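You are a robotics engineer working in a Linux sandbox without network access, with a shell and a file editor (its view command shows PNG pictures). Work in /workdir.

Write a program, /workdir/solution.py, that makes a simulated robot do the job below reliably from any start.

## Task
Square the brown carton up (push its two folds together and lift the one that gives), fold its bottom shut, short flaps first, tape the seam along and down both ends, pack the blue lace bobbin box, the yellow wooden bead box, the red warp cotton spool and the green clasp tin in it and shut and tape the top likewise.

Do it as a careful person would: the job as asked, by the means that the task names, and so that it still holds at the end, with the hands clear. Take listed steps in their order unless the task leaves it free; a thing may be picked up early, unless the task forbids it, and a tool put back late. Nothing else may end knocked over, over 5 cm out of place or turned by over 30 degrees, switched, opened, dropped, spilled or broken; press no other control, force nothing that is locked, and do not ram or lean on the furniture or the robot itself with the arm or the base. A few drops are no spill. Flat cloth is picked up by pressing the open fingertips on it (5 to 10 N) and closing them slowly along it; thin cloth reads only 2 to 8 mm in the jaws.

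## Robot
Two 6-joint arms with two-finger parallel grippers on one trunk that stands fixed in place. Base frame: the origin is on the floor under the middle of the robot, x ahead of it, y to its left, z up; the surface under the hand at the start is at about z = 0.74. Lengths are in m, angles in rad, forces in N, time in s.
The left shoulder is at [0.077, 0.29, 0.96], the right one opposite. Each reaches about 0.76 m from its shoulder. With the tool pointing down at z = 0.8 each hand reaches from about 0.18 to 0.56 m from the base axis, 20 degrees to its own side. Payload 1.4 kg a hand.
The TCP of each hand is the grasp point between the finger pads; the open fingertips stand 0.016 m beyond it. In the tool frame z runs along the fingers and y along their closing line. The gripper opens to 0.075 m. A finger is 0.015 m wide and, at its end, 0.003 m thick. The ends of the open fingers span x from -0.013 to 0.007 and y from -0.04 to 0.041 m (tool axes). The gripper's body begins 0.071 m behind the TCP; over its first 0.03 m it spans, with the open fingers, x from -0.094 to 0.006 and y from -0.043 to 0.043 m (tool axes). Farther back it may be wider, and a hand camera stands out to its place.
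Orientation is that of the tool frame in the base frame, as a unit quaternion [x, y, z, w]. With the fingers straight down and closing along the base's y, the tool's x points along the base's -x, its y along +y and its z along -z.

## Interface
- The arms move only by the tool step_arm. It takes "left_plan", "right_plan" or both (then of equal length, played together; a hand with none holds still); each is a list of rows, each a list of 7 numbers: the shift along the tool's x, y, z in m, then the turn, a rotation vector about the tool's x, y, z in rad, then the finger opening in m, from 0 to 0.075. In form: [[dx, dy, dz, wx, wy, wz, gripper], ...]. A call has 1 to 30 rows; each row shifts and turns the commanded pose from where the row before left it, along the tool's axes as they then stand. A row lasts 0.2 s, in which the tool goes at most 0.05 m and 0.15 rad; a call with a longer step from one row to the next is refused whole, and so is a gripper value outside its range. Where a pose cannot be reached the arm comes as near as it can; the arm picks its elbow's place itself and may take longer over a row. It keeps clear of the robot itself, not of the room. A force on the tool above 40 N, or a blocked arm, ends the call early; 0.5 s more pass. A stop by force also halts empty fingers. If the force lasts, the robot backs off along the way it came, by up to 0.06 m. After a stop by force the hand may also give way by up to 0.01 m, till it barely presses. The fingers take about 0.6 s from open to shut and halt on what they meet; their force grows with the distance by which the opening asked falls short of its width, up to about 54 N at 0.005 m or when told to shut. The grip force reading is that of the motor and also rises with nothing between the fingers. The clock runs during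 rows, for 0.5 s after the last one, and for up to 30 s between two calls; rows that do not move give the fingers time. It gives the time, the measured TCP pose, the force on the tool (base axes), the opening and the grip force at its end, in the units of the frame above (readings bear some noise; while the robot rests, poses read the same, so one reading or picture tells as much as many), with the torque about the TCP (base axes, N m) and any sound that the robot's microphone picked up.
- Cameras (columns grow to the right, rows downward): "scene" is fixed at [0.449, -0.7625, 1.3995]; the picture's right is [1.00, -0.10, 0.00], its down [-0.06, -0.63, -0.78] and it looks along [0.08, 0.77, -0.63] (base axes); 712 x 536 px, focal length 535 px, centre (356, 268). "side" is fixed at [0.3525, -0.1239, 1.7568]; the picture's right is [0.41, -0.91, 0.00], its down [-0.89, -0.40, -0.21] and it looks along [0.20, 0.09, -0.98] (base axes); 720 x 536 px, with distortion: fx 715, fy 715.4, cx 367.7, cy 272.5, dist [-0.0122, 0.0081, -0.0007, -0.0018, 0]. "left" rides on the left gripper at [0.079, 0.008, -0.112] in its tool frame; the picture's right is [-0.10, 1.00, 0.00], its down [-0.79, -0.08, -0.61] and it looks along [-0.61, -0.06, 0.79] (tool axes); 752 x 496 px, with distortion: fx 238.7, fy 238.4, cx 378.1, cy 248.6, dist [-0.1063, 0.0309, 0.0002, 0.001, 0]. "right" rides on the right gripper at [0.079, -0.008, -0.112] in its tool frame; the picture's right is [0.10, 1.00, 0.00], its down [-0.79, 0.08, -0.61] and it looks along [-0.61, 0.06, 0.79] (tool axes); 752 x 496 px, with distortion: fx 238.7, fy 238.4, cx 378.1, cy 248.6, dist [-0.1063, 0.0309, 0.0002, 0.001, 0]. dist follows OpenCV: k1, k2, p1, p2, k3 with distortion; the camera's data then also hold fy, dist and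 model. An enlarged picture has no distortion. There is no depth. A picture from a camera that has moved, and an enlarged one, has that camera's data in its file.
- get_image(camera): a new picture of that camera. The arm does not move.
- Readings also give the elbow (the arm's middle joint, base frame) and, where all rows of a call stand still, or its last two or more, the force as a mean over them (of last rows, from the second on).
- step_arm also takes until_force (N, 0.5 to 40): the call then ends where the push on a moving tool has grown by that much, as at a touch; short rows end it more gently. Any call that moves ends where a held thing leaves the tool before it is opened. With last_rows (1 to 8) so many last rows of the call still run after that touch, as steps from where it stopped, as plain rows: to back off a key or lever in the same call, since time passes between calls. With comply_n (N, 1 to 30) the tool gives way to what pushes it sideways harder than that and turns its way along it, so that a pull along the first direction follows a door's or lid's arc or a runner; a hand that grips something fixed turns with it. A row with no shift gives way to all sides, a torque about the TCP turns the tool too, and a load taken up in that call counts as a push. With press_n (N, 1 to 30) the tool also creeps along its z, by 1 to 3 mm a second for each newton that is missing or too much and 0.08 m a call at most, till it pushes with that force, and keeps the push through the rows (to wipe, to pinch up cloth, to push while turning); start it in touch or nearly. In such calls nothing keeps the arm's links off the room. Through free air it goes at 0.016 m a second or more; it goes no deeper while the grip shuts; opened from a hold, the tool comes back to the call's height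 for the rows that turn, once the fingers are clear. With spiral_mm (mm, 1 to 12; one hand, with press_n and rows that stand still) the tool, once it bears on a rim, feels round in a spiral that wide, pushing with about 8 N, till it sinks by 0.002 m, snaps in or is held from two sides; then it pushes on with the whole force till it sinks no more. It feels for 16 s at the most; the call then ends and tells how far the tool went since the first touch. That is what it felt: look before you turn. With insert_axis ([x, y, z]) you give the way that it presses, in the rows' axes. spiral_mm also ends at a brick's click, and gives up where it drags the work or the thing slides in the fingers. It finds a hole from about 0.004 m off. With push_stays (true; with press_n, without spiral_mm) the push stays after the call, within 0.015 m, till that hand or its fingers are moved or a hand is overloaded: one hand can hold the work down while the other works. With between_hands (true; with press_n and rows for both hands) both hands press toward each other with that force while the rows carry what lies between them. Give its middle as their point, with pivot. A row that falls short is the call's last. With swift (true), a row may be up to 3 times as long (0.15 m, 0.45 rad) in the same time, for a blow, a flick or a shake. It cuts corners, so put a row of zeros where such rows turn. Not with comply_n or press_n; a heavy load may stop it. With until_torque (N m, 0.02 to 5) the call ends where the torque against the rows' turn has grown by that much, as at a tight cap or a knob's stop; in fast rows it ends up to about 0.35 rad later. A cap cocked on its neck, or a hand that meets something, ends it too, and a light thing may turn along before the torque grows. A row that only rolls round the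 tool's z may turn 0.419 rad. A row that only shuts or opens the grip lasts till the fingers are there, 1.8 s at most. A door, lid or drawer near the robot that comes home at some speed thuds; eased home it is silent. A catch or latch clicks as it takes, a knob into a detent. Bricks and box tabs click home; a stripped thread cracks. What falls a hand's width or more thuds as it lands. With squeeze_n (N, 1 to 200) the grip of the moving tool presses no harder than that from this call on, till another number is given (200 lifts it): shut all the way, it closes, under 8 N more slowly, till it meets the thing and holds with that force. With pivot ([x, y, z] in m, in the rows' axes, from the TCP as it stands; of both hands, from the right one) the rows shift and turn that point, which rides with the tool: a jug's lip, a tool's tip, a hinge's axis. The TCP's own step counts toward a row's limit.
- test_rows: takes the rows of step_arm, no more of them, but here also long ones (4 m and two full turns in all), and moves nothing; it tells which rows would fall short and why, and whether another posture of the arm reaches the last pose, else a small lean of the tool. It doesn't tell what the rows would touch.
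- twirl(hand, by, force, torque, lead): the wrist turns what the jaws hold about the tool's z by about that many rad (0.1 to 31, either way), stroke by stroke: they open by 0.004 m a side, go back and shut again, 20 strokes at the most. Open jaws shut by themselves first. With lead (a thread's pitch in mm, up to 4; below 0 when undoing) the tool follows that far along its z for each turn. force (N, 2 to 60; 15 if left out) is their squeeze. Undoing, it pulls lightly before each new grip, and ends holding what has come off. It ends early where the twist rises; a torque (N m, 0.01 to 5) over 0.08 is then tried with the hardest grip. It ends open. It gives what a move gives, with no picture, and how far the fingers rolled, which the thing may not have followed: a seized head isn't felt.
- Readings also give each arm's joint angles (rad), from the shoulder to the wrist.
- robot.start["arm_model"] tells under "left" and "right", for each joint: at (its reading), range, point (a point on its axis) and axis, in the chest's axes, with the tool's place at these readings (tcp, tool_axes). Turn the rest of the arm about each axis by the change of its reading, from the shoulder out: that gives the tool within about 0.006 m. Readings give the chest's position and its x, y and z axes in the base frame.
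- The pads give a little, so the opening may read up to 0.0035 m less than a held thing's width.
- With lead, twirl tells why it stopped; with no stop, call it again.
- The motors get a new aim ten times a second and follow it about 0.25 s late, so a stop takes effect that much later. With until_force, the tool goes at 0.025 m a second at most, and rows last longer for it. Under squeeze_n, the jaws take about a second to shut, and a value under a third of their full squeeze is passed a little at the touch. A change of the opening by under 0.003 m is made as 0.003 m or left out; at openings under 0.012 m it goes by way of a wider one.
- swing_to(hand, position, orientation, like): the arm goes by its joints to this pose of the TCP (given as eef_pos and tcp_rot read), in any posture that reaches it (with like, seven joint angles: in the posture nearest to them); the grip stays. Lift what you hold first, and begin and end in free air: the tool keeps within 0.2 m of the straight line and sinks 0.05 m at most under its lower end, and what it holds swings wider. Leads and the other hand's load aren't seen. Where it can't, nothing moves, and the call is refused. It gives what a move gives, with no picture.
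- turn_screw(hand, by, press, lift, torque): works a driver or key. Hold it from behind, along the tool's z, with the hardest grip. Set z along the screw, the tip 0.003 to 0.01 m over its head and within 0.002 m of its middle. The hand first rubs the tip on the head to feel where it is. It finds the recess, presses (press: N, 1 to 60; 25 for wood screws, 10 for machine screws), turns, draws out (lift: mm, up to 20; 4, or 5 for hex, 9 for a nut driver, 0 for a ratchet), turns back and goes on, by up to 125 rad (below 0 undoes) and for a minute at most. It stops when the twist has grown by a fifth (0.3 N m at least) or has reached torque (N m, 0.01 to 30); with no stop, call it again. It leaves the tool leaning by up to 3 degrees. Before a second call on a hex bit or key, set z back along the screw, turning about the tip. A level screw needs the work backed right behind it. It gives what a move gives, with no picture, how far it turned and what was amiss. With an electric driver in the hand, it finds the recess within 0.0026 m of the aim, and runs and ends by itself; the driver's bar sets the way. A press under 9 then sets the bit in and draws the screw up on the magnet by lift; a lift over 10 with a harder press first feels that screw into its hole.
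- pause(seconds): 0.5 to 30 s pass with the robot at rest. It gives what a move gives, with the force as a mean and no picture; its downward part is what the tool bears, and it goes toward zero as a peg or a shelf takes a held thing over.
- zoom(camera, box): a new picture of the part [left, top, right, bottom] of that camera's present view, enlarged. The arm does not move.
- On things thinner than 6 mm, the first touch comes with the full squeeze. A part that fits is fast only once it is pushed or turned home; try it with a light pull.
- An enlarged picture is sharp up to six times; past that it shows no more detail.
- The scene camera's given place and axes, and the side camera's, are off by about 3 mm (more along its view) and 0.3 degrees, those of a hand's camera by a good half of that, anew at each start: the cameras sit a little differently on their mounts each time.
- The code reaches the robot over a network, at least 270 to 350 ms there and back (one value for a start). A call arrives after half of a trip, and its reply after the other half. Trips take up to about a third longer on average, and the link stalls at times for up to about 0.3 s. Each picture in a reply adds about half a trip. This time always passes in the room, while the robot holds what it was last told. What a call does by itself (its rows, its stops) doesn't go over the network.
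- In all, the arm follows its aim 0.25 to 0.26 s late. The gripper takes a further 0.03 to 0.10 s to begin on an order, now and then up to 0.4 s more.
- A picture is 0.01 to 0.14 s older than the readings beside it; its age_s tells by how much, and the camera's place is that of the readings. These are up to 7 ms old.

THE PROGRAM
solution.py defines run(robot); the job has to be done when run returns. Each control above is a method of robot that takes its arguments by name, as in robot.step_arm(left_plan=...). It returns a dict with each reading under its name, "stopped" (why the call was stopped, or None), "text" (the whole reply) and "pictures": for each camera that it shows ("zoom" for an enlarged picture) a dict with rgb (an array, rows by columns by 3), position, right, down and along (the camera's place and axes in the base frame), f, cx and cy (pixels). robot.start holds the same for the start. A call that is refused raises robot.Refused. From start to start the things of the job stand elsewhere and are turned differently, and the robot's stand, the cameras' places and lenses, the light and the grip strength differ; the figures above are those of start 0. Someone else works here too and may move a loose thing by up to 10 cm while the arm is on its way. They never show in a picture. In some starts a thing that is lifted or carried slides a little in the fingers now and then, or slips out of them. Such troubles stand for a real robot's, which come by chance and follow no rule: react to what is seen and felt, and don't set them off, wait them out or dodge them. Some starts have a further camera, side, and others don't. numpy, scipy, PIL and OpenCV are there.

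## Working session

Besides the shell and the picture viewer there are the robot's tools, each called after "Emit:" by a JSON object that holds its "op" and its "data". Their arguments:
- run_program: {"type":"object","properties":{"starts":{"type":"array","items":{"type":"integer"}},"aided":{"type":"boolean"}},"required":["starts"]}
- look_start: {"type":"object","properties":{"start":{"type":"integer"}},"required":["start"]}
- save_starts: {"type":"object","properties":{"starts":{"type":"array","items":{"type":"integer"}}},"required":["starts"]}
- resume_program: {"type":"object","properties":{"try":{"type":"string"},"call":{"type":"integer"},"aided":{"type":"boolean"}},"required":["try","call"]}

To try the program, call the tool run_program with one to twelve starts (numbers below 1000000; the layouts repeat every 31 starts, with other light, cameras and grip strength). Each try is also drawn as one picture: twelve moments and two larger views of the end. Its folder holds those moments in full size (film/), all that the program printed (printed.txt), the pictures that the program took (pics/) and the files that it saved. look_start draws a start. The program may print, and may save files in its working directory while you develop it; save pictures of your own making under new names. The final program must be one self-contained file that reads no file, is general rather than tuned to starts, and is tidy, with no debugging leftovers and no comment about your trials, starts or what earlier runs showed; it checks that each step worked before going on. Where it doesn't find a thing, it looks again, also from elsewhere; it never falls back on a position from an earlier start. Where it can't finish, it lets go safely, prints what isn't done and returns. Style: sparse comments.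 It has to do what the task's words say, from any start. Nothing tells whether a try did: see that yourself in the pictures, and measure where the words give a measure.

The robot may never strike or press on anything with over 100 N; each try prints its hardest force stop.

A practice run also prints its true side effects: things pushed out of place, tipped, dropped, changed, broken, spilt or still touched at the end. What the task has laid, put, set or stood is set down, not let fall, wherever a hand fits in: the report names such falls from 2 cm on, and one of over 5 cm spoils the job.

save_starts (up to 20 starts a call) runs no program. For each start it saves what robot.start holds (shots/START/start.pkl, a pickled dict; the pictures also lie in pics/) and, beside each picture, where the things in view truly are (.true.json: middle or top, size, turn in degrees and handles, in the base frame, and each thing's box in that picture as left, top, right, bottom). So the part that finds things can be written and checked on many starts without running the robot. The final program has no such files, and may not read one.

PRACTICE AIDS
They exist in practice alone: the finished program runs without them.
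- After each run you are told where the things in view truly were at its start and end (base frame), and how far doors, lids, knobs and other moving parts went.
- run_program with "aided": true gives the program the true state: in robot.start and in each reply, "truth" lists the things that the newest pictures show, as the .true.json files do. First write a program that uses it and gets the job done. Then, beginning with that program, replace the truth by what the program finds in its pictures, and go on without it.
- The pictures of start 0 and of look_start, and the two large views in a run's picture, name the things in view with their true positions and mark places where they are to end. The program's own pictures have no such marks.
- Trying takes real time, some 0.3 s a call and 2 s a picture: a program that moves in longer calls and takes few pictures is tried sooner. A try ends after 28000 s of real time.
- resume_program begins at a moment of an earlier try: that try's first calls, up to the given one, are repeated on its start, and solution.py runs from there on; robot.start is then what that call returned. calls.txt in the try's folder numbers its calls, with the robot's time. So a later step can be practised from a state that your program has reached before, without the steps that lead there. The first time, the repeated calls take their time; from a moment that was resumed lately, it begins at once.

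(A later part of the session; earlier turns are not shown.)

```bash
cd /workdir/src; cat a_base.py b_arm.py
```

```text
import re

import numpy as np
import cv2
from scipy import ndimage
from scipy.linalg import block_diag
from scipy.optimize import differential_evolution
from scipy.spatial import ConvexHull
from scipy.spatial.transform import Rotation as Rot

TABLE = 0.74
UP = np.array([0.0, 0.0, 1.0])
HANDS = ('left', 'right')
OPEN = 0.075
TIP = 0.016
rad = np.radians


class Trouble(Exception):
    """A step went wrong and is to be tried again."""


class Stuck(Exception):
    """A step goes wrong each time."""


def other(hand):
    return HANDS[hand == 'left']


def vec(*a):
    return np.array(a, float)


def unit(v):
    v = np.asarray(v, float)
    return v / np.linalg.norm(v)


def rot(axis, angle):
    return Rot.from_rotvec(unit(axis) * angle).as_matrix()


def frame(z, x):
    """Tool axes with the fingers along z and the camera side as near to x as can be."""
    z = unit(z)
    x = unit(np.asarray(x, float) - z * (z @ x))
    return np.column_stack([x, np.cross(z, x), z])


def heading(a):
    return vec(np.cos(a), np.sin(a), 0)


def bearing(v):
    return np.arctan2(v[1], v[0])


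def wrap(a, period=2 * np.pi):
    return (a + period / 2) % period - period / 2


def mix(a, b, angle):
    return np.cos(angle) * a + np.sin(angle) * b


def cheapest(cost, *bounds):
    found = differential_evolution(lambda x: cost(*x), bounds, popsize=9, maxiter=30, tol=0.02, seed=0, polish=False)
    return found.x, found.fun


class Pose:
    def __init__(self, p, R):
        self.p = np.array(p, float)
        self.R = np.array(R, float)

    def __mul__(self, o):
        return Pose(self.p + self.R @ o.p, self.R @ o.R)

    def __call__(self, x):
        return np.asarray(x, float) @ self.R.T + self.p

    def inv(self):
        return Pose(-self.R.T @ self.p, self.R.T)

    def shifted(self, d):
        return Pose(self.p + d, self.R)

    def back(self, d):
        return Pose(self.p - d * self.R[:, 2], self.R)

    def turned(self, axis, angle, about=None):
        r = rot(axis, angle)
        c = self.p if about is None else np.asarray(about, float)
        return Pose(c + r @ (self.p - c), r @ self.R)

    def toward(self, o, t):
        w = Rot.from_matrix(self.R.T @ o.R).as_rotvec()
        return Pose(self.p + t * (o.p - self.p), self.R @ Rot.from_rotvec(t * w).as_matrix())

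    def gap(self, o):
        return np.linalg.norm(o.p - self.p), Rot.from_matrix(self.R.T @ o.R).magnitude()

    def near(self, o, distance, degrees):
        return (np.array(self.gap(o)) < (distance, rad(degrees))).all()

    @property
    def yaw(self):
        return bearing(self.R[:, 0])


def flat_pose(p, yaw):
    return Pose(p, rot(UP, yaw))


def on_table(x):
    return flat_pose((x[0], x[1], TABLE), x[2])


def numbers(pose):
    return vec(pose.p[0], pose.p[1], pose.yaw)


def tip_pose(tip, z, x):
    return Pose(tip, frame(z, x)).back(TIP)


# ---------------------------------------------------------------- arms

SIDE = {'left': -1, 'right': 1}
UPPER, FORE, CRANK = 0.264, np.hypot(0.245, 0.06), np.arctan2(0.06, 0.245)
LINK, REACH, OFFSET = 0.074, 0.1663, 0.044
LOW = vec(-2.583, -1.536, 0.035, -1.536, 0.035, -2.059)
HIGH = vec(3.019, 2.059, 3.054, 1.536, 3.107, 2.059)
STIFFNESS = vec(320, 320, 320, 18, 12, 10)
LEVEL = np.array([[0, 0, 1], [0, 1, 0], [-1, 0, 0.0]])
# For each arm, as measured at the start: joint zeros, shoulder shift and tool shift.
FAULT = {h: np.zeros(12) for h in HANDS}


def shoulder(hand):
    return vec(0.06, -0.3 * SIDE[hand], 0.96)


def rot_y(a):
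    c, s = np.cos(a), np.sin(a)
    return np.array([[c, 0, s], [0, 1, 0], [-s, 0, c]])


def rot_z(a):
    c, s = np.cos(a), np.sin(a)
    return np.array([[c, -s, 0], [s, c, 0], [0, 0, 1]])


def joints(hand, pose):
    """Joint angles for a tool pose, and how much farther the arm could stretch."""
    s = SIDE[hand]
    w = pose((-OFFSET, 0, -REACH)) - shoulder(hand)
    azimuth = bearing(w)
    local = rot_z(-azimuth) @ pose.R
    z = local[:, 2]
    yaw = np.arcsin(np.clip(z[1], -1, 1))
    pitch = wrap(np.arctan2(-z[2], z[0]) - 1) + 1
    roll = bearing(((rot_y(pitch) @ rot_z(yaw) @ LEVEL).T @ local)[:, 0])
    a, b = np.hypot(w[0], w[1]) - 0.02 - LINK * np.cos(pitch), w[2] + LINK * np.sin(pitch)
    d = np.hypot(a, b)
    bend = np.arccos(np.clip((d * d - UPPER ** 2 - FORE ** 2) / (2 * UPPER * FORE), -1, 0.98))
    lean = np.arctan2(a, b) - np.arctan2(FORE * np.sin(bend), UPPER + FORE * np.cos(bend))
    q = vec(s * azimuth, lean, bend + CRANK, pitch - lean - bend - CRANK + np.pi / 2, np.pi / 2 - s * yaw, s * roll)
    return q, UPPER + FORE - 0.008 - d


def chain(hand, q):
    """Elbow, pitch joint, wrist and tool pose for joint angles."""
    s = SIDE[hand]
    pitch = q[1] + q[2] + q[3] - np.pi / 2
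    out = heading(s * q[0])
    elbow = shoulder(hand) + 0.02 * out + UPPER * mix(UP, out, q[1])
    knuckle = elbow + FORE * mix(UP, out, q[1] + q[2] - CRANK)
    wrist = knuckle + LINK * mix(out, -UP, pitch)
    R = rot_z(s * q[0]) @ rot_y(pitch) @ rot_z(s * (np.pi / 2 - q[4])) @ LEVEL @ rot_z(s * q[5])
    return elbow, knuckle, wrist, Pose(wrist + R @ (OFFSET, 0, REACH), R)


def tool(hand, q):
    return chain(hand, q)[3]


def margin(hand, poses):
    """How far the joints stay from their limits, and from the wrist's dead point."""
    def least(pose):
        q, slack = joints(hand, pose.shifted(-FAULT[hand][6:9]))
        q -= FAULT[hand][:6]
        return min((q - LOW).min(), (HIGH - q).min(), 8 * slack, rad(80) - abs(q[4] - np.pi / 2))
    return min(map(least, poses))


def eased(hand, pose, room=rad(8)):
    """The pose, pitched about the fingertips as little as it takes to lie well within reach."""
    across = np.cross(UP, pose.p - shoulder(hand))
    options = [pose.turned(across, rad(a), pose((0, 0, TIP))) for a in sorted(range(-60, 61, 2), key=abs)]
    return max(options, key=lambda p: min(margin(hand, [p]), room))


def within_reach(hand, pose):
    return pose if margin(hand, [pose]) > rad(1) else eased(hand, pose, rad(2))


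def leaning(hand, pose, force, at=None):
    """The command under which the soft arm, held at pose, pushes with force at a point."""
    q = joints(hand, pose)[0]
    local = pose.inv()(pose((0, 0, TIP)) if at is None else at)
    here = tool(hand, q)(local)
    torque = vec(*[(tool(hand, q + 1e-4 * e)(local) - here) @ force / 1e-4 for e in np.eye(6)])
    return tool(hand, q + torque / STIFFNESS)


def actual(hand, pose, fault):
    """Where a hand truly is, given its reading."""
    true = tool(hand, joints(hand, pose)[0] + fault[:6])
    return Pose(true(fault[9:]) + fault[6:9], true.R)


def nominal(hand, pose):
    fault = FAULT[hand]
    q = joints(hand, Pose(pose(-fault[9:]) - fault[6:9], pose.R))[0] - fault[:6]
    return tool(hand, np.clip(q, np.maximum(LOW + 0.025, vec(-9, -9, CRANK + 0.2, -9, -9, -9)), HIGH - 0.025))


class Arms:
    """Moves the hands by true poses."""

    def __init__(self, robot):
        self.robot = robot
        self.state = robot.start
        FAULT.update({h: np.zeros(12) for h in HANDS})
        self.sent = {h: self.reading(h) for h in HANDS}
        self.cmd = dict(self.sent)
        self.grip = {h: OPEN for h in HANDS}
        self.astray = set()
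        self.things, self.held = {}, {}
        self.heard = ''

    def reading(self, hand):
        return Pose(self.state[hand + '_eef_pos'], Rot.from_quat(self.state[hand + '_tcp_rot']).as_matrix())

    def read(self, hand):
        return actual(hand, self.reading(hand), FAULT[hand])

    def force(self, hand):
        return np.array(self.state[hand + '_ft_force'])

    def opening(self, hand):
        return self.state[hand + '_opening']

    def correct(self, hand, fault):
        FAULT[hand] = fault
        self.cmd[hand] = actual(hand, self.sent[hand], fault)

    def send(self, track, **options):
        """Gives the reason if the call ended early."""
        plans = {}
        for h, poses in track.items():
            steps = [a.inv() * b for a, b in zip([self.sent[h]] + poses, poses)]
            plans[h + '_plan'] = [[*map(float, s.p), *map(float, Rot.from_matrix(s.R).as_rotvec()), float(self.grip[h])]
                                  for s in steps]
        self.state = self.robot.step_arm(**plans, **options)
        self.sent.update({h: poses[-1] for h, poses in track.items()})
        self.heard += self.state.get('heard') or ''
        ended = self.state['stopped'] or ''.join(re.findall('out of reach.*', self.state['text']))
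        if not (ended or all(self.reading(h).near(self.sent[h], 0.09, 30) for h in track)):
            ended = 'it did not follow its rows'
        for h in HANDS:
            if self.state['stopped'] or ended and h in track:
                self.sent[h] = self.reading(h)
                self.astray.add(h)
            self.correct(h, FAULT[h])
        for h, (name, width, _, _) in list(self.held.items()):
            if self.opening(h) < width - 0.012 or f'({h} hand): the held thing left' in ended:
                del self.held[h]
                self.things.pop(name, None)
                raise Trouble(f'the {name} slipped from the fingers')
        return ended

    def play(self, track, loose=False, **options):
        """A row just out of reach is left out. With a loose hold, as on a flap, the rows go on once after it has left the fingers."""
        bridge = ()
        while count := min(30, max(map(len, track.values()))):
            ended = self.send({h: t[:count] for h, t in track.items()}, **options)
            if 'out of reach' in ended and 'other arm' not in ended:
                count = max(int(re.search(r'row (\d+)', ended)[1]), len(bridge) + 1)
            elif 'held thing left' in ended and loose:
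                loose, count = False, int(re.search(r'row (\d+)', ended)[1]) - 1
            elif ended:
                raise Trouble(f'an arm was stopped: {ended}')
            bridge = (0.3, 0.65) if ended else ()
            track = {h: [self.sent[h].toward(p, k) for p in t[count:count + 1] for k in bridge] + t[count:] for h, t in track.items()}

    def follow(self, ways, between, step, turn, grip, rest, **options):
        self.grip.update(grip or {})
        for h in grip or {}:
            ways.setdefault(h, [self.cmd[h]])
        track, last = {h: [self.sent[h]] for h in ways}, dict(self.cmd)
        for k in range(max(map(len, ways.values()))):
            goals = {h: within_reach(h, w[min(k, len(w) - 1)]) for h, w in ways.items()}
            legs = {h: between(h, last[h], goals[h]) for h in ways}
            n = 1
            while True:
                rows = {h: track[h][-1:] + [nominal(h, leg(i / n)) for i in range(1, n + 1)] for h, leg in legs.items()}
                worst = max(max(d / step, a / turn) for r in rows.values() for d, a in map(Pose.gap, r, r[1:]))
                worst = max(worst, *[np.abs(np.diff([joints(h, p)[0][:3] for p in r], axis=0)).max() / 0.135 for h, r in rows.items()])
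                if worst <= 1.0001:
                    break
                if n > 150:
                    raise Trouble('no smooth way for an arm')
                n = max(n + 1, int(n * worst))
            last = goals
            for h in ways:
                track[h] += rows[h][1:]
        self.play({h: t[1:] + t[-1:] * rest for h, t in track.items()}, **options)

    @staticmethod
    def ways(left, right):
        return {h: [w] if isinstance(w, Pose) else list(w) for h, w in zip(HANDS, (left, right)) if w is not None}

    def move(self, left=None, right=None, step=0.025, turn=0.12, grip=None, rest=0, **options):
        """Straight legs through the given poses; both hands keep in step."""
        self.follow(self.ways(left, right), lambda h, a, b: lambda t: a.toward(b, t), step, turn, grip, rest, **options)

    def travel(self, left=None, right=None, step=0.048, turn=0.145, grip=None, rest=0, **options):
        """Like move, with each leg even in the joint angles."""
        def between(h, a, b):
            qa, qb = joints(h, a)[0], joints(h, b)[0]
            return lambda t: a if t == 0 else b if t == 1 else tool(h, qa + t * (qb - qa))
        self.follow(self.ways(left, right), between, step, turn, grip, rest, **options)

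    def reset(self, hand, pose=None):
        """In free air: makes the robot's commanded pose a known one again, where the hand is or at a reading."""
        like = np.insert(joints(hand, pose)[0], 2, 0).tolist() if pose else list(self.state[hand + '_joint angles'])
        pose = pose or self.reading(hand)
        self.state = self.robot.swing_to(hand=hand, position=pose.p.tolist(), orientation=Rot.from_matrix(pose.R).as_quat().tolist(), like=like)
        self.sent[hand] = pose
        self.correct(hand, FAULT[hand])
        self.astray.discard(hand)

    def pause(self, seconds):
        self.state = self.robot.pause(seconds=seconds)

    def jaws(self, hand, opening, squeeze=200):
        self.move(grip={hand: opening}, rest=2, squeeze_n=squeeze)
```

```bash
cd /workdir/src; cat c_geo.py d_eye.py
```

```text
# ---------------------------------------------------------------- room for the hands

PLATFORM = flat_pose((-0.03, 0, 0.8), 0), (0.2, 0.43, 0.05)
WALL = flat_pose((0, 0.76, 1), 0), (1, 0.3, 1)
NOTHING = np.zeros((0, 4))


def hand_balls(opening=0.0):
    """The hand as balls (x, y, z, radius) in the tool frame."""
    balls = []
    for s in (-1, 1):
        y = s * opening / 2
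        balls += [(x, y + s * r, z, r) for z, r, xs in ((0.013, 0.002, (0.005, -0.011)), (-0.005, 0.0045, (0.003, -0.013)),
                                                        (-0.025, 0.0075, (0, -0.02)), (-0.045, 0.011, (-0.004, -0.035)),
                                                        (-0.062, 0.014, (-0.008, -0.035, -0.064))) for x in xs]
        balls += [(x, s * 0.031, -0.085, 0.013) for x in (-0.006, -0.044, -0.082)]
    balls += [(x, 0, -0.085, 0.013) for x in (-0.006, -0.082)]
    balls += [(-0.044, 0, z, 0.033) for z in (-0.115, -0.14)] + [(-0.044, 0, -0.17, 0.045)]
    balls += [(0.079, 0, -0.112, 0.02), (0.05, 0, -0.12, 0.008), (0.025, 0, -0.127, 0.008), (0, 0, -0.133, 0.008)]
    return np.array(balls)


def placed(pose, balls):
    return np.column_stack([pose(balls[:, :3]), balls[:, 3]])


def arm_balls(hand, pose, opening=0.0, load=NOTHING):
    elbow, knuckle, wrist, _ = chain(hand, joints(hand, pose)[0])
    motor = wrist + 0.062 * np.cross(unit(wrist - knuckle), unit(np.cross(UP, wrist - shoulder(hand))))
    links = [(*(knuckle + wrist) / 2, 0.045), (*motor, 0.037)] + [(*(knuckle + t * (elbow - knuckle)), 0.042) for t in np.linspace(0, 1, 5)]
    links += [(*(elbow + t * (shoulder(hand) - elbow)), 0.045) for t in (0.2, 0.4, 0.6, 0.8, 1)]
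    return np.vstack([placed(pose, hand_balls(opening)), placed(pose, load), links])


def clear_of_box(balls, pose, half):
    d = np.abs(pose.inv()(balls[:, :3])) - half
    return (np.linalg.norm(np.maximum(d, 0), axis=1) + np.minimum(d.max(axis=1), 0) - balls[:, 3]).min()


def clear_of_balls(a, b):
    return (np.linalg.norm(a[:, None, :3] - b[None, :, :3], axis=2) - a[:, None, 3] - b[None, :, 3]).min()


def clear_of_room(balls, boxes):
    return min([(balls[:, 2] - balls[:, 3]).min() - TABLE] + [clear_of_box(balls, *b) for b in boxes])


def route(hand, start, goal, boxes, avoided, opening, load):
    """Poses to pass on the way, even in the joint angles, that keep clear of the boxes and the other arm."""
    def room(pose):
        balls = arm_balls(hand, pose, opening, load)
        return min(clear_of_room(balls, boxes), clear_of_balls(balls, avoided))

    ends = [(p.p, room(p)) for p in (start, goal)]

    def worst(way):
        q = [joints(hand, p)[0] for p in [start] + way]
        found = 1.0
        for a, b in zip(q, q[1:]):
            for t in np.linspace(0, 1, 3 + int(np.abs(b - a).max() / 0.12))[1:]:
                pose = tool(hand, a + t * (b - a))
                need = min([0.035] + [c + 0.25 * np.linalg.norm(pose.p - p) - 0.004 for p, c in ends])
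                found = min(found, room(pose) - need)
        return found

    def lifted(pose, up, home):
        return eased(hand, pose.shifted(up * UP + home * unit((shoulder(hand) - pose.p) * (1, 1, 0))))

    options = [[goal]]
    for up, home in (0.05, 0), (0.1, 0), (0.15, 0.03), (0.2, 0.06), (0.1, 0.1), (0.25, 0.1):
        top = max(start.p[2], goal.p[2]) + up - 0.05
        a, b = [lifted(p, max(top - p.p[2], up / 2), home) for p in (start, goal)]
        middle = lifted(tool(hand, (joints(hand, start)[0] + joints(hand, goal)[0]) / 2), up, home)
        options += [w for w in ([middle, goal], [a, goal], [b, goal], [a, b, goal], [a, middle, b, goal]) if margin(hand, w[:-1]) > rad(2)]
    best, most = None, -1.0
    for way in options:
        found = worst(way)
        if found > most:
            best, most = way, found
        if most >= 0:
            break
    return best, most


def go(A, boxes, grip=None, **goals):
    """Takes the hands through free air to their goals."""
    ways = {}
    for h, goal in goals.items():
        o = other(h)
        there, bound = [arm_balls(o, p, A.grip[o], A.load[o]) for p in (A.cmd[o], goals.get(o, A.cmd[o]))]
        opening = (grip or {}).get(h, A.grip[h])
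        ways[h], room = route(h, A.cmd[h], goal, boxes, np.vstack([there, bound]), max(A.grip[h], opening), A.load[h])
        if room < -0.015 and len(goals) > 1:
            for h in sorted(goals, key=lambda h: SIDE[h] * (goals[h].p[1] - A.cmd[h].p[1])):
                go(A, boxes, grip and {h: grip.get(h, A.grip[h])}, **{h: goals[h]})
            return
        mine = arm_balls(h, goal, opening)
        ends = clear_of_room(mine, boxes), clear_of_balls(mine, bound)
        if room < -0.012 or ends[0] < 0.004 or ends[1] < 0.03:
            log('   !!route', h, len(ways[h]), round(room, 3), np.round(ends, 3))
        if room < -0.04 or ends[1] < 0.005 or clear_of_box(mine, *WALL) < -0.02:
            raise Trouble(f'the {h} arm has no free way')
    if ways:
        A.travel(**ways, grip=grip)
    for h in A.astray & set(goals):
        A.reset(h)
        A.travel(**{h: goals[h]})


# ---------------------------------------------------------------- pictures

def camera_pose(pic):
    return Pose(pic['position'], Rot.from_matrix(np.column_stack([pic['right'], pic['down'], pic['along']])).as_matrix())


def nudge(x):
    return Pose(x[:3], Rot.from_rotvec(x[3:6]).as_matrix())


class View:
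    """A picture, with colours scaled to make the table grey, and the balls that hide parts of it."""

    def __init__(self, pic, pose, balls, name='', slack=(0.002, 0.007)):
        self.pose, self.balls, self.name, self.slack = pose, balls, name, np.repeat(slack, 3)
        self.focal = vec(pic['f'], pic.get('fy', pic['f']))
        self.centre = vec(pic['cx'], pic['cy']) - 0.5
        self.dist = pic.get('dist', (0,) * 5)
        self.rgb = np.asarray(pic['rgb'], np.float32)
        spots = np.array([(x, y, TABLE) for x in np.arange(0.33, 0.63, 0.015) for y in np.arange(-0.55, 0.4, 0.015)])
        colours = self.sample(self.rgb, self.project(spots[self.sees(spots)])) + 1
        colours = colours[np.abs(np.log(colours / colours[:, 1:2])).max(axis=1) < 0.3]
        self.grey = np.median(colours, axis=0) if len(colours) > 15 else vec(110, 115, 110)

    def project(self, points, pose=None):
        q = (pose or self.pose).inv()(points)
        xy = q[..., :2] / np.maximum(q[..., 2:], 0.3 * np.linalg.norm(q, axis=-1, keepdims=True))
        k1, k2, p1, p2, k3 = self.dist
        r = (xy ** 2).sum(axis=-1, keepdims=True)
        xy = xy * (1 + r * (k1 + r * (k2 + r * k3)) + 2 * xy @ vec(p2, p1)[:, None]) + r * vec(p2, p1)
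        return xy * self.focal + self.centre

    def colours(self, points):
        return self.sample(self.rgb, self.project(points)) / self.grey

    def sees(self, points):
        uv = self.project(points)
        inside = ((uv > 3) & (uv < vec(*self.rgb.shape[1::-1]) - 4)).all(axis=1)
        rays = points - self.pose.p
        length = np.linalg.norm(rays, axis=1, keepdims=True)
        centres = self.balls[:, :3] - self.pose.p
        along = rays / length @ centres.T
        hidden = (along > 0) & (along < length) & ((centres ** 2).sum(axis=1) - along ** 2 < self.balls[:, 3] ** 2)
        return inside & ~hidden.any(axis=1) & (rays @ self.pose.R[:, 2] > 0.35 * length[:, 0])

    @staticmethod
    def sample(image, uv):
        if not uv.size:
            return np.zeros(uv.shape[:-1] + image.shape[2:])
        grid = uv.reshape(len(uv), -1, 2).astype(np.float32)
        return cv2.remap(image, grid, None, cv2.INTER_LINEAR, borderMode=cv2.BORDER_REPLICATE).reshape(uv.shape[:-1] + image.shape[2:])


def struck(planes, origin, rays):
    """Where rays enter a convex solid, in ray lengths; infinite for a miss."""
    slope = rays @ planes[:, :3].T
    t = -(planes[:, :3] @ origin + planes[:, 3]) / np.where(np.abs(slope) < 1e-12, 1e-12, slope)
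    enter, leave = np.where(slope < 0, t, 0).max(axis=1), np.where(slope < 0, np.inf, t).min(axis=1)
    return np.where(enter < leave, enter, np.inf)


def outline(view, pose, solids, others=(), spacing=4):
    """Points on the outline of convex solids, as weights of their corners, and the outward direction in the picture."""
    eye, corners = pose.p, np.vstack(solids)
    hulls = [ConvexHull(s) for s in solids]
    ends, shares, outs, first = [], [], [], 0
    for solid, hull in zip(solids, hulls):
        front = hull.equations[:, :3] @ eye + hull.equations[:, 3] > 0
        for face, k in zip(*np.nonzero(front[:, None] & ~front[hull.neighbors])):
            pair = np.delete(hull.simplices[face], k)
            a, b = solid[pair] - eye
            n = int(np.linalg.norm(unit(a) - unit(b)) * view.focal[0] / spacing + 0.6)
            out = unit(np.cross(a, b))
            ends += [first + pair] * n
            shares += list((np.arange(n) + 0.5) / max(n, 1))
            outs += [out * np.sign(out @ (eye - solid.mean(axis=0)))] * n
        first += len(solid)
    weights = np.zeros((len(ends), len(corners)))
    if not ends:
        return weights, np.zeros((0, 2))
    ends, shares = np.array(ends), np.array(shares)
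    weights[np.arange(len(ends))[:, None], ends] = np.column_stack([1 - shares, shares])
    points = weights @ corners
    beside = points - eye + np.array(outs) * np.linalg.norm(points - eye, axis=1, keepdims=True) * 1.2 / view.focal[0]
    keep = view.sees(view.pose(pose.inv()(points)))
    for hull in hulls:
        keep &= np.isinf(struck(hull.equations, eye, beside))
    for solid in others:
        keep &= struck(ConvexHull(solid).equations, eye, beside) > 0.97
    uv = view.project(points, pose)
    along = view.project(points + 0.01 * (corners[ends[:, 1]] - corners[ends[:, 0]]), pose) - uv
    normal = along[:, ::-1] * (1, -1) / (np.linalg.norm(along, axis=1, keepdims=True) + 1e-12)
    normal *= np.sign(((view.project(eye + beside, pose) - uv) * normal).sum(axis=1, keepdims=True))
    return weights[keep], normal[keep]


def edge_profiles(view, uv, normal, paint, reach):
    """How much the picture looks like an outer edge of that paint, at half-pixel steps across the outline."""
    steps = np.arange(-reach - 2, reach + 2.1, 0.5)
    spots = uv[:, None] + steps[:, None] * normal[:, None]
    side = normal[:, None, ::-1] * (1, -1)
    colour = sum(view.sample(view.rgb, spots + k * side) for k in (-1.3, 0, 1.3)) / 3 / view.grey
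    hue = paint.level((colour[:, 2:] + colour[:, :-2]) / 2)
    gate = ndimage.maximum_filter1d(hue[:, :-6] - hue[:, 6:], 7, axis=1)
    rise = np.linalg.norm(colour[:, 2:-6] + colour[:, 3:-5] - colour[:, 5:-3] - colour[:, 6:-2], axis=2)
    return np.clip((gate - 0.15) / 0.25, 0, 1) * (rise / (ndimage.maximum_filter1d(rise, 7, axis=1) + 1e-6)) ** 4


class Fit:
    """Fits numbers, and a little slack in each camera's place, to outlines in pictures.

    shapes(x) lists (solids, paint, other solids); place(x, view) is that view's camera pose."""

    def __init__(self, views, shapes, guess, spread, place=lambda x, view: view.pose):
        self.views, self.shapes, self.place, self.size = views, shapes, place, len(guess)
        self.guess = np.concatenate([guess, np.zeros(6 * len(views))])
        self.spread = np.concatenate([spread] + [v.slack for v in views])
        self.all = self.guess.copy()
        self.error = np.array(spread, float)
        self.hits = self.counts = np.zeros((len(views), 1))

    @property
    def x(self):
        return self.all[:self.size]

    @property
    def support(self):
        return self.hits.sum() / (self.counts.sum() + 10)

    def slack(self, k):
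        return self.all[self.size + 6 * k:self.size + 6 * k + 6]

    def camera(self, k, x=None):
        return self.place(self.x if x is None else x, self.views[k]) * nudge(self.slack(k))

    def linearise(self, reach):
        tried = [self.x] + list(self.x + 1e-3 * np.diag(self.spread[:self.size]))
        shapes = [self.shapes(x) for x in tried]
        corners = [np.vstack([s for solids, _, _ in parts for s in solids]) for parts in shapes]
        slopes, edges, owners = [], [], []
        for k, view in enumerate(self.views):
            pose = self.camera(k)
            marks = [outline(view, pose, solids, others) for solids, _, others in shapes[0]]
            weights, normals = block_diag(*[w for w, _ in marks]), np.vstack([n for _, n in marks])
            part = np.repeat(np.arange(len(marks)), [len(n) for _, n in marks])
            points = weights @ corners[0]
            uv = view.project(points, pose)
            shifted = [view.project(weights @ c, self.camera(k, x)) for c, x in zip(corners[1:], tried[1:])]
            shifted += [view.project(points, pose * nudge(1e-3 * d)) for d in np.diag(view.slack)]
            slope = np.zeros((len(uv), len(self.all)))
            slope[:, np.r_[:self.size, self.size + 6 * k:self.size + 6 * k + 6]] = ((np.array(shifted) - uv) * normals).sum(axis=2).T * 1e3
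            slopes.append(slope)
            edges += [edge_profiles(view, uv[part == i], normals[part == i], paint, reach) for i, (_, paint, _) in enumerate(shapes[0])]
            owners.append(part + k * len(marks))
        return np.vstack(slopes), np.vstack(edges), np.concatenate(owners), len(shapes[0])

    def improve(self, reach, search=False):
        slopes, edges, owners, parts = self.linearise(reach)
        count, size = slopes.shape
        steps = np.arange(-reach, reach + 0.1, 0.5)
        known = (self.all - self.guess) / self.spread

        def struck_edges(moves, blur):
            wide = ndimage.maximum_filter1d(edges, 2 * int(2 * blur) + 1, axis=1)
            index = np.rint((moves @ slopes.T + reach) * 2).astype(int)
            return wide[np.arange(count), np.clip(index, 0, len(steps) - 1)] * ((index >= 0) & (index < len(steps)))

        def descend(move, widest):
            for width in np.geomspace(widest, 1.0, 8):
                pull = edges * np.exp(-0.5 * ((steps - (slopes @ move)[:, None]) / width) ** 2)
                mass = pull.sum(axis=1) + 1e-9
                weight = mass / (mass + 1) / (3 + width ** 2)
                normal = slopes.T * weight @ slopes + np.eye(size)
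                move = np.linalg.solve(normal, slopes.T @ (weight * (pull @ steps) / mass) - known)
            return move, normal

        tries = [descend(np.zeros(size), reach / 3)]
        if search and count:
            moves = np.zeros((3000, size))
            moves[:, :self.size] = np.random.default_rng(0).normal(size=(3000, self.size)) - known[:self.size]
            best = np.argsort(-struck_edges(moves, reach / 10).sum(axis=1))[:6]
            tries += [descend(m, reach / 8 + 1) for m in moves[best]]
        moves = np.array([m for m, _ in tries])
        hits = struck_edges(moves, 1)
        k = np.argmax(hits.sum(axis=1) - 1.5 * ((moves + known) ** 2).sum(axis=1))
        self.all = self.all + moves[k] * self.spread
        self.error = (np.sqrt(np.diag(np.linalg.inv(tries[k][1]))) * self.spread)[:self.size]
        self.hits, self.counts = [np.bincount(owners, w, len(self.views) * parts).reshape(-1, parts) for w in (hits[k], None)]
        return self

    def solve(self, reach=30):
        return self.improve(reach, True).improve(max(reach // 3, 6), True).improve(5)


# ---------------------------------------------------------------- shapes

def hue_and_depth(colours):
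    mean = colours.mean(axis=-1, keepdims=True)
    chroma = (colours - mean) / (mean + 0.08)
    return np.arctan2(chroma @ (0, 0.866, -0.866), chroma @ (1, -0.5, -0.5)), np.linalg.norm(chroma, axis=-1)


class Paint:
    """A range of hues (degrees) and saturations, against the table's grey."""

    def __init__(self, hue, width, least, most=9):
        self.hue, self.width, self.least, self.most = rad(hue), rad(width), least, most
        self.tint = 1.15 * np.cos(self.hue - rad([0, 120, 240]))

    def level(self, colours):
        return colours @ self.tint / (colours.mean(axis=-1) + 0.075)

    def covers(self, colours):
        hue, depth = hue_and_depth(colours)
        return (np.abs(wrap(hue - self.hue)) < self.width) & (depth > self.least) & (depth < self.most)


class Label:
    def level(self, colours):
        return 0.7 * np.log(colours[..., 0] + 0.05)


GREY = Paint(0, 181, -1, 0.16)
BROWN, TAPE, CARD, YELLOW = Paint(30, 10, 0.2, 0.52), Paint(28, 8, 0.52), Paint(30, 12, 0.2), Paint(45, 9, 0.45)
RED, GREEN, BLUE = Paint(2, 13, 0.45), Paint(135, 35, 0.2), Paint(-141, 25, 0.2)
CUBE = np.array([(x, y, z) for x in (-1, 1) for y in (-1, 1) for z in (-1, 1)], float)


def block(centre, half):
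    return CUBE * half + centre


def drum(centre, radius, half, bevel=0.0, sides=14):
    rings = [(radius, half - bevel)] + [(radius - bevel, half)] * (bevel > 0)
    return np.array([heading(2 * np.pi * k / sides) * r * 1.012 + s * z * UP for k in range(sides) for r, z in rings for s in (-1, 1)]) + centre


def flat_carton():
    def sheet(length, a, b):
        return np.array([(x, y, z + t) for x in (-length, length) for y, z in (a, b) for t in (-0.0015, 0.0015)])
    return [sheet(0.12, (-0.028, 0.0015), (0.17, 0.0015)), sheet(0.117, (-0.17, 0.0065), (-0.032, 0.0017)),
            sheet(0.117, (0.032, 0.0095), (0.17, 0.0047)), sheet(0.12, (-0.17, 0.01), (0.028, 0.01))]


ITEMS = {'blue lace bobbin box': (BLUE, (0.115, 0.04, 0.028)), 'yellow wooden bead box': (YELLOW, (0.075, 0.05, 0.036)),
         'red warp cotton spool': (RED, (0.047, 0.047, 0.043)), 'green clasp tin': (GREEN, (0.049, 0.049, 0.035))}
ROUND = [name for name, (_, size) in ITEMS.items() if size[0] == size[1]]
GUN_MIDDLE = flat_pose((0.1415, -0.0505, 0.029), 0)


def item_shape(name):
    length, width, height = ITEMS[name][1]
    if name not in ROUND:
        return block((0, 0, height / 2), vec(length, width, height) / 2)
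    return drum((0, 0, height / 2), width / 2 - 0.0005, height / 2, 0.004 if 'spool' in name else 0.0)


def gun_parts():
    """Roll and handle; the origin is the roller's middle, x runs from the handle to it."""
    roll = drum((-0.105, 0.058, -0.0005), 0.0525, 0.0262, sides=20)
    handle = block((-0.23, 0.0334, 0.002), (0.0646, 0.009, 0.015))
    plate = np.array([(*xy, z) for xy in ((-0.175, 0.004), (-0.175, 0.075), (-0.071, 0.075), (0.004, 0)) for z in (-0.04, -0.027)])
    return [([roll], TAPE, [handle, plate]), ([handle], RED, [roll, plate])]


def lying(roll, pitch, height):
    return Pose(height * UP, rot_y(rad(pitch)) @ rot((1, 0, 0), rad(roll))) * flat_pose(-0.029 * UP, 0)


def moved(pose, parts):
    return [([pose(s) for s in solids], paint, [pose(s) for s in others]) for solids, paint, others in parts]


def item_parts(name):
    if 'tin' in name:
        return [([item_shape(name)], GREEN, []), ([drum((0, 0, 0.035), 0.0218, 0.0002)], Label(), [])]
    return [([item_shape(name)], ITEMS[name][0], [])]


def flaps(end, angles):
    """Boxes for the flaps at +x, -x (the long ones), +y and -y, each turned inward by its angle."""
    boxes = []
    for out, angle in zip(np.array([(1, 0, 0), (-1, 0, 0), (0, 1, 0), (0, -1, 0)]), angles):
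        hinge = out * (0.07, 0.1, 0) + (end * (0.05 - 0.003 * abs(out[1])) - 0.05) * UP
        axes = np.column_stack([mix(end * UP, -out, angle), np.cross(UP, out), mix(out, end * UP, angle)])
        boxes.append((Pose(hinge + 0.035 * axes[:, 0], axes), vec(0.035, 0.098 if out[0] else 0.067, 0.0015)))
    return boxes


def open_carton(skew, upper, lower):
    """The origin is the middle of the upper rim and y runs along the seam."""
    solids = [block((0, 0, -0.05), (0.0715, 0.1015, 0.0485))] + [p(CUBE * half) for p, half in flaps(1, upper) + flaps(-1, lower)]
    return [([s @ np.array([[np.cos(skew), np.sin(skew), 0], [0, 1, 0], [0, 0, 1]]) for s in solids], BROWN, [])]


ON_PLATE, ON_HUB = lying(0, 0, 0.029), lying(180, -2.7, 0.027)
ON_EDGE = lying(-90, -19.6, 0.049), lying(90, -8, 0.046), lying(-90, 48.6, 0.085)
SHAPES = {'carton': [(flat_carton(), BROWN, [])], 'gun': moved(GUN_MIDDLE, gun_parts()), **{name: item_parts(name) for name in ITEMS}}
```

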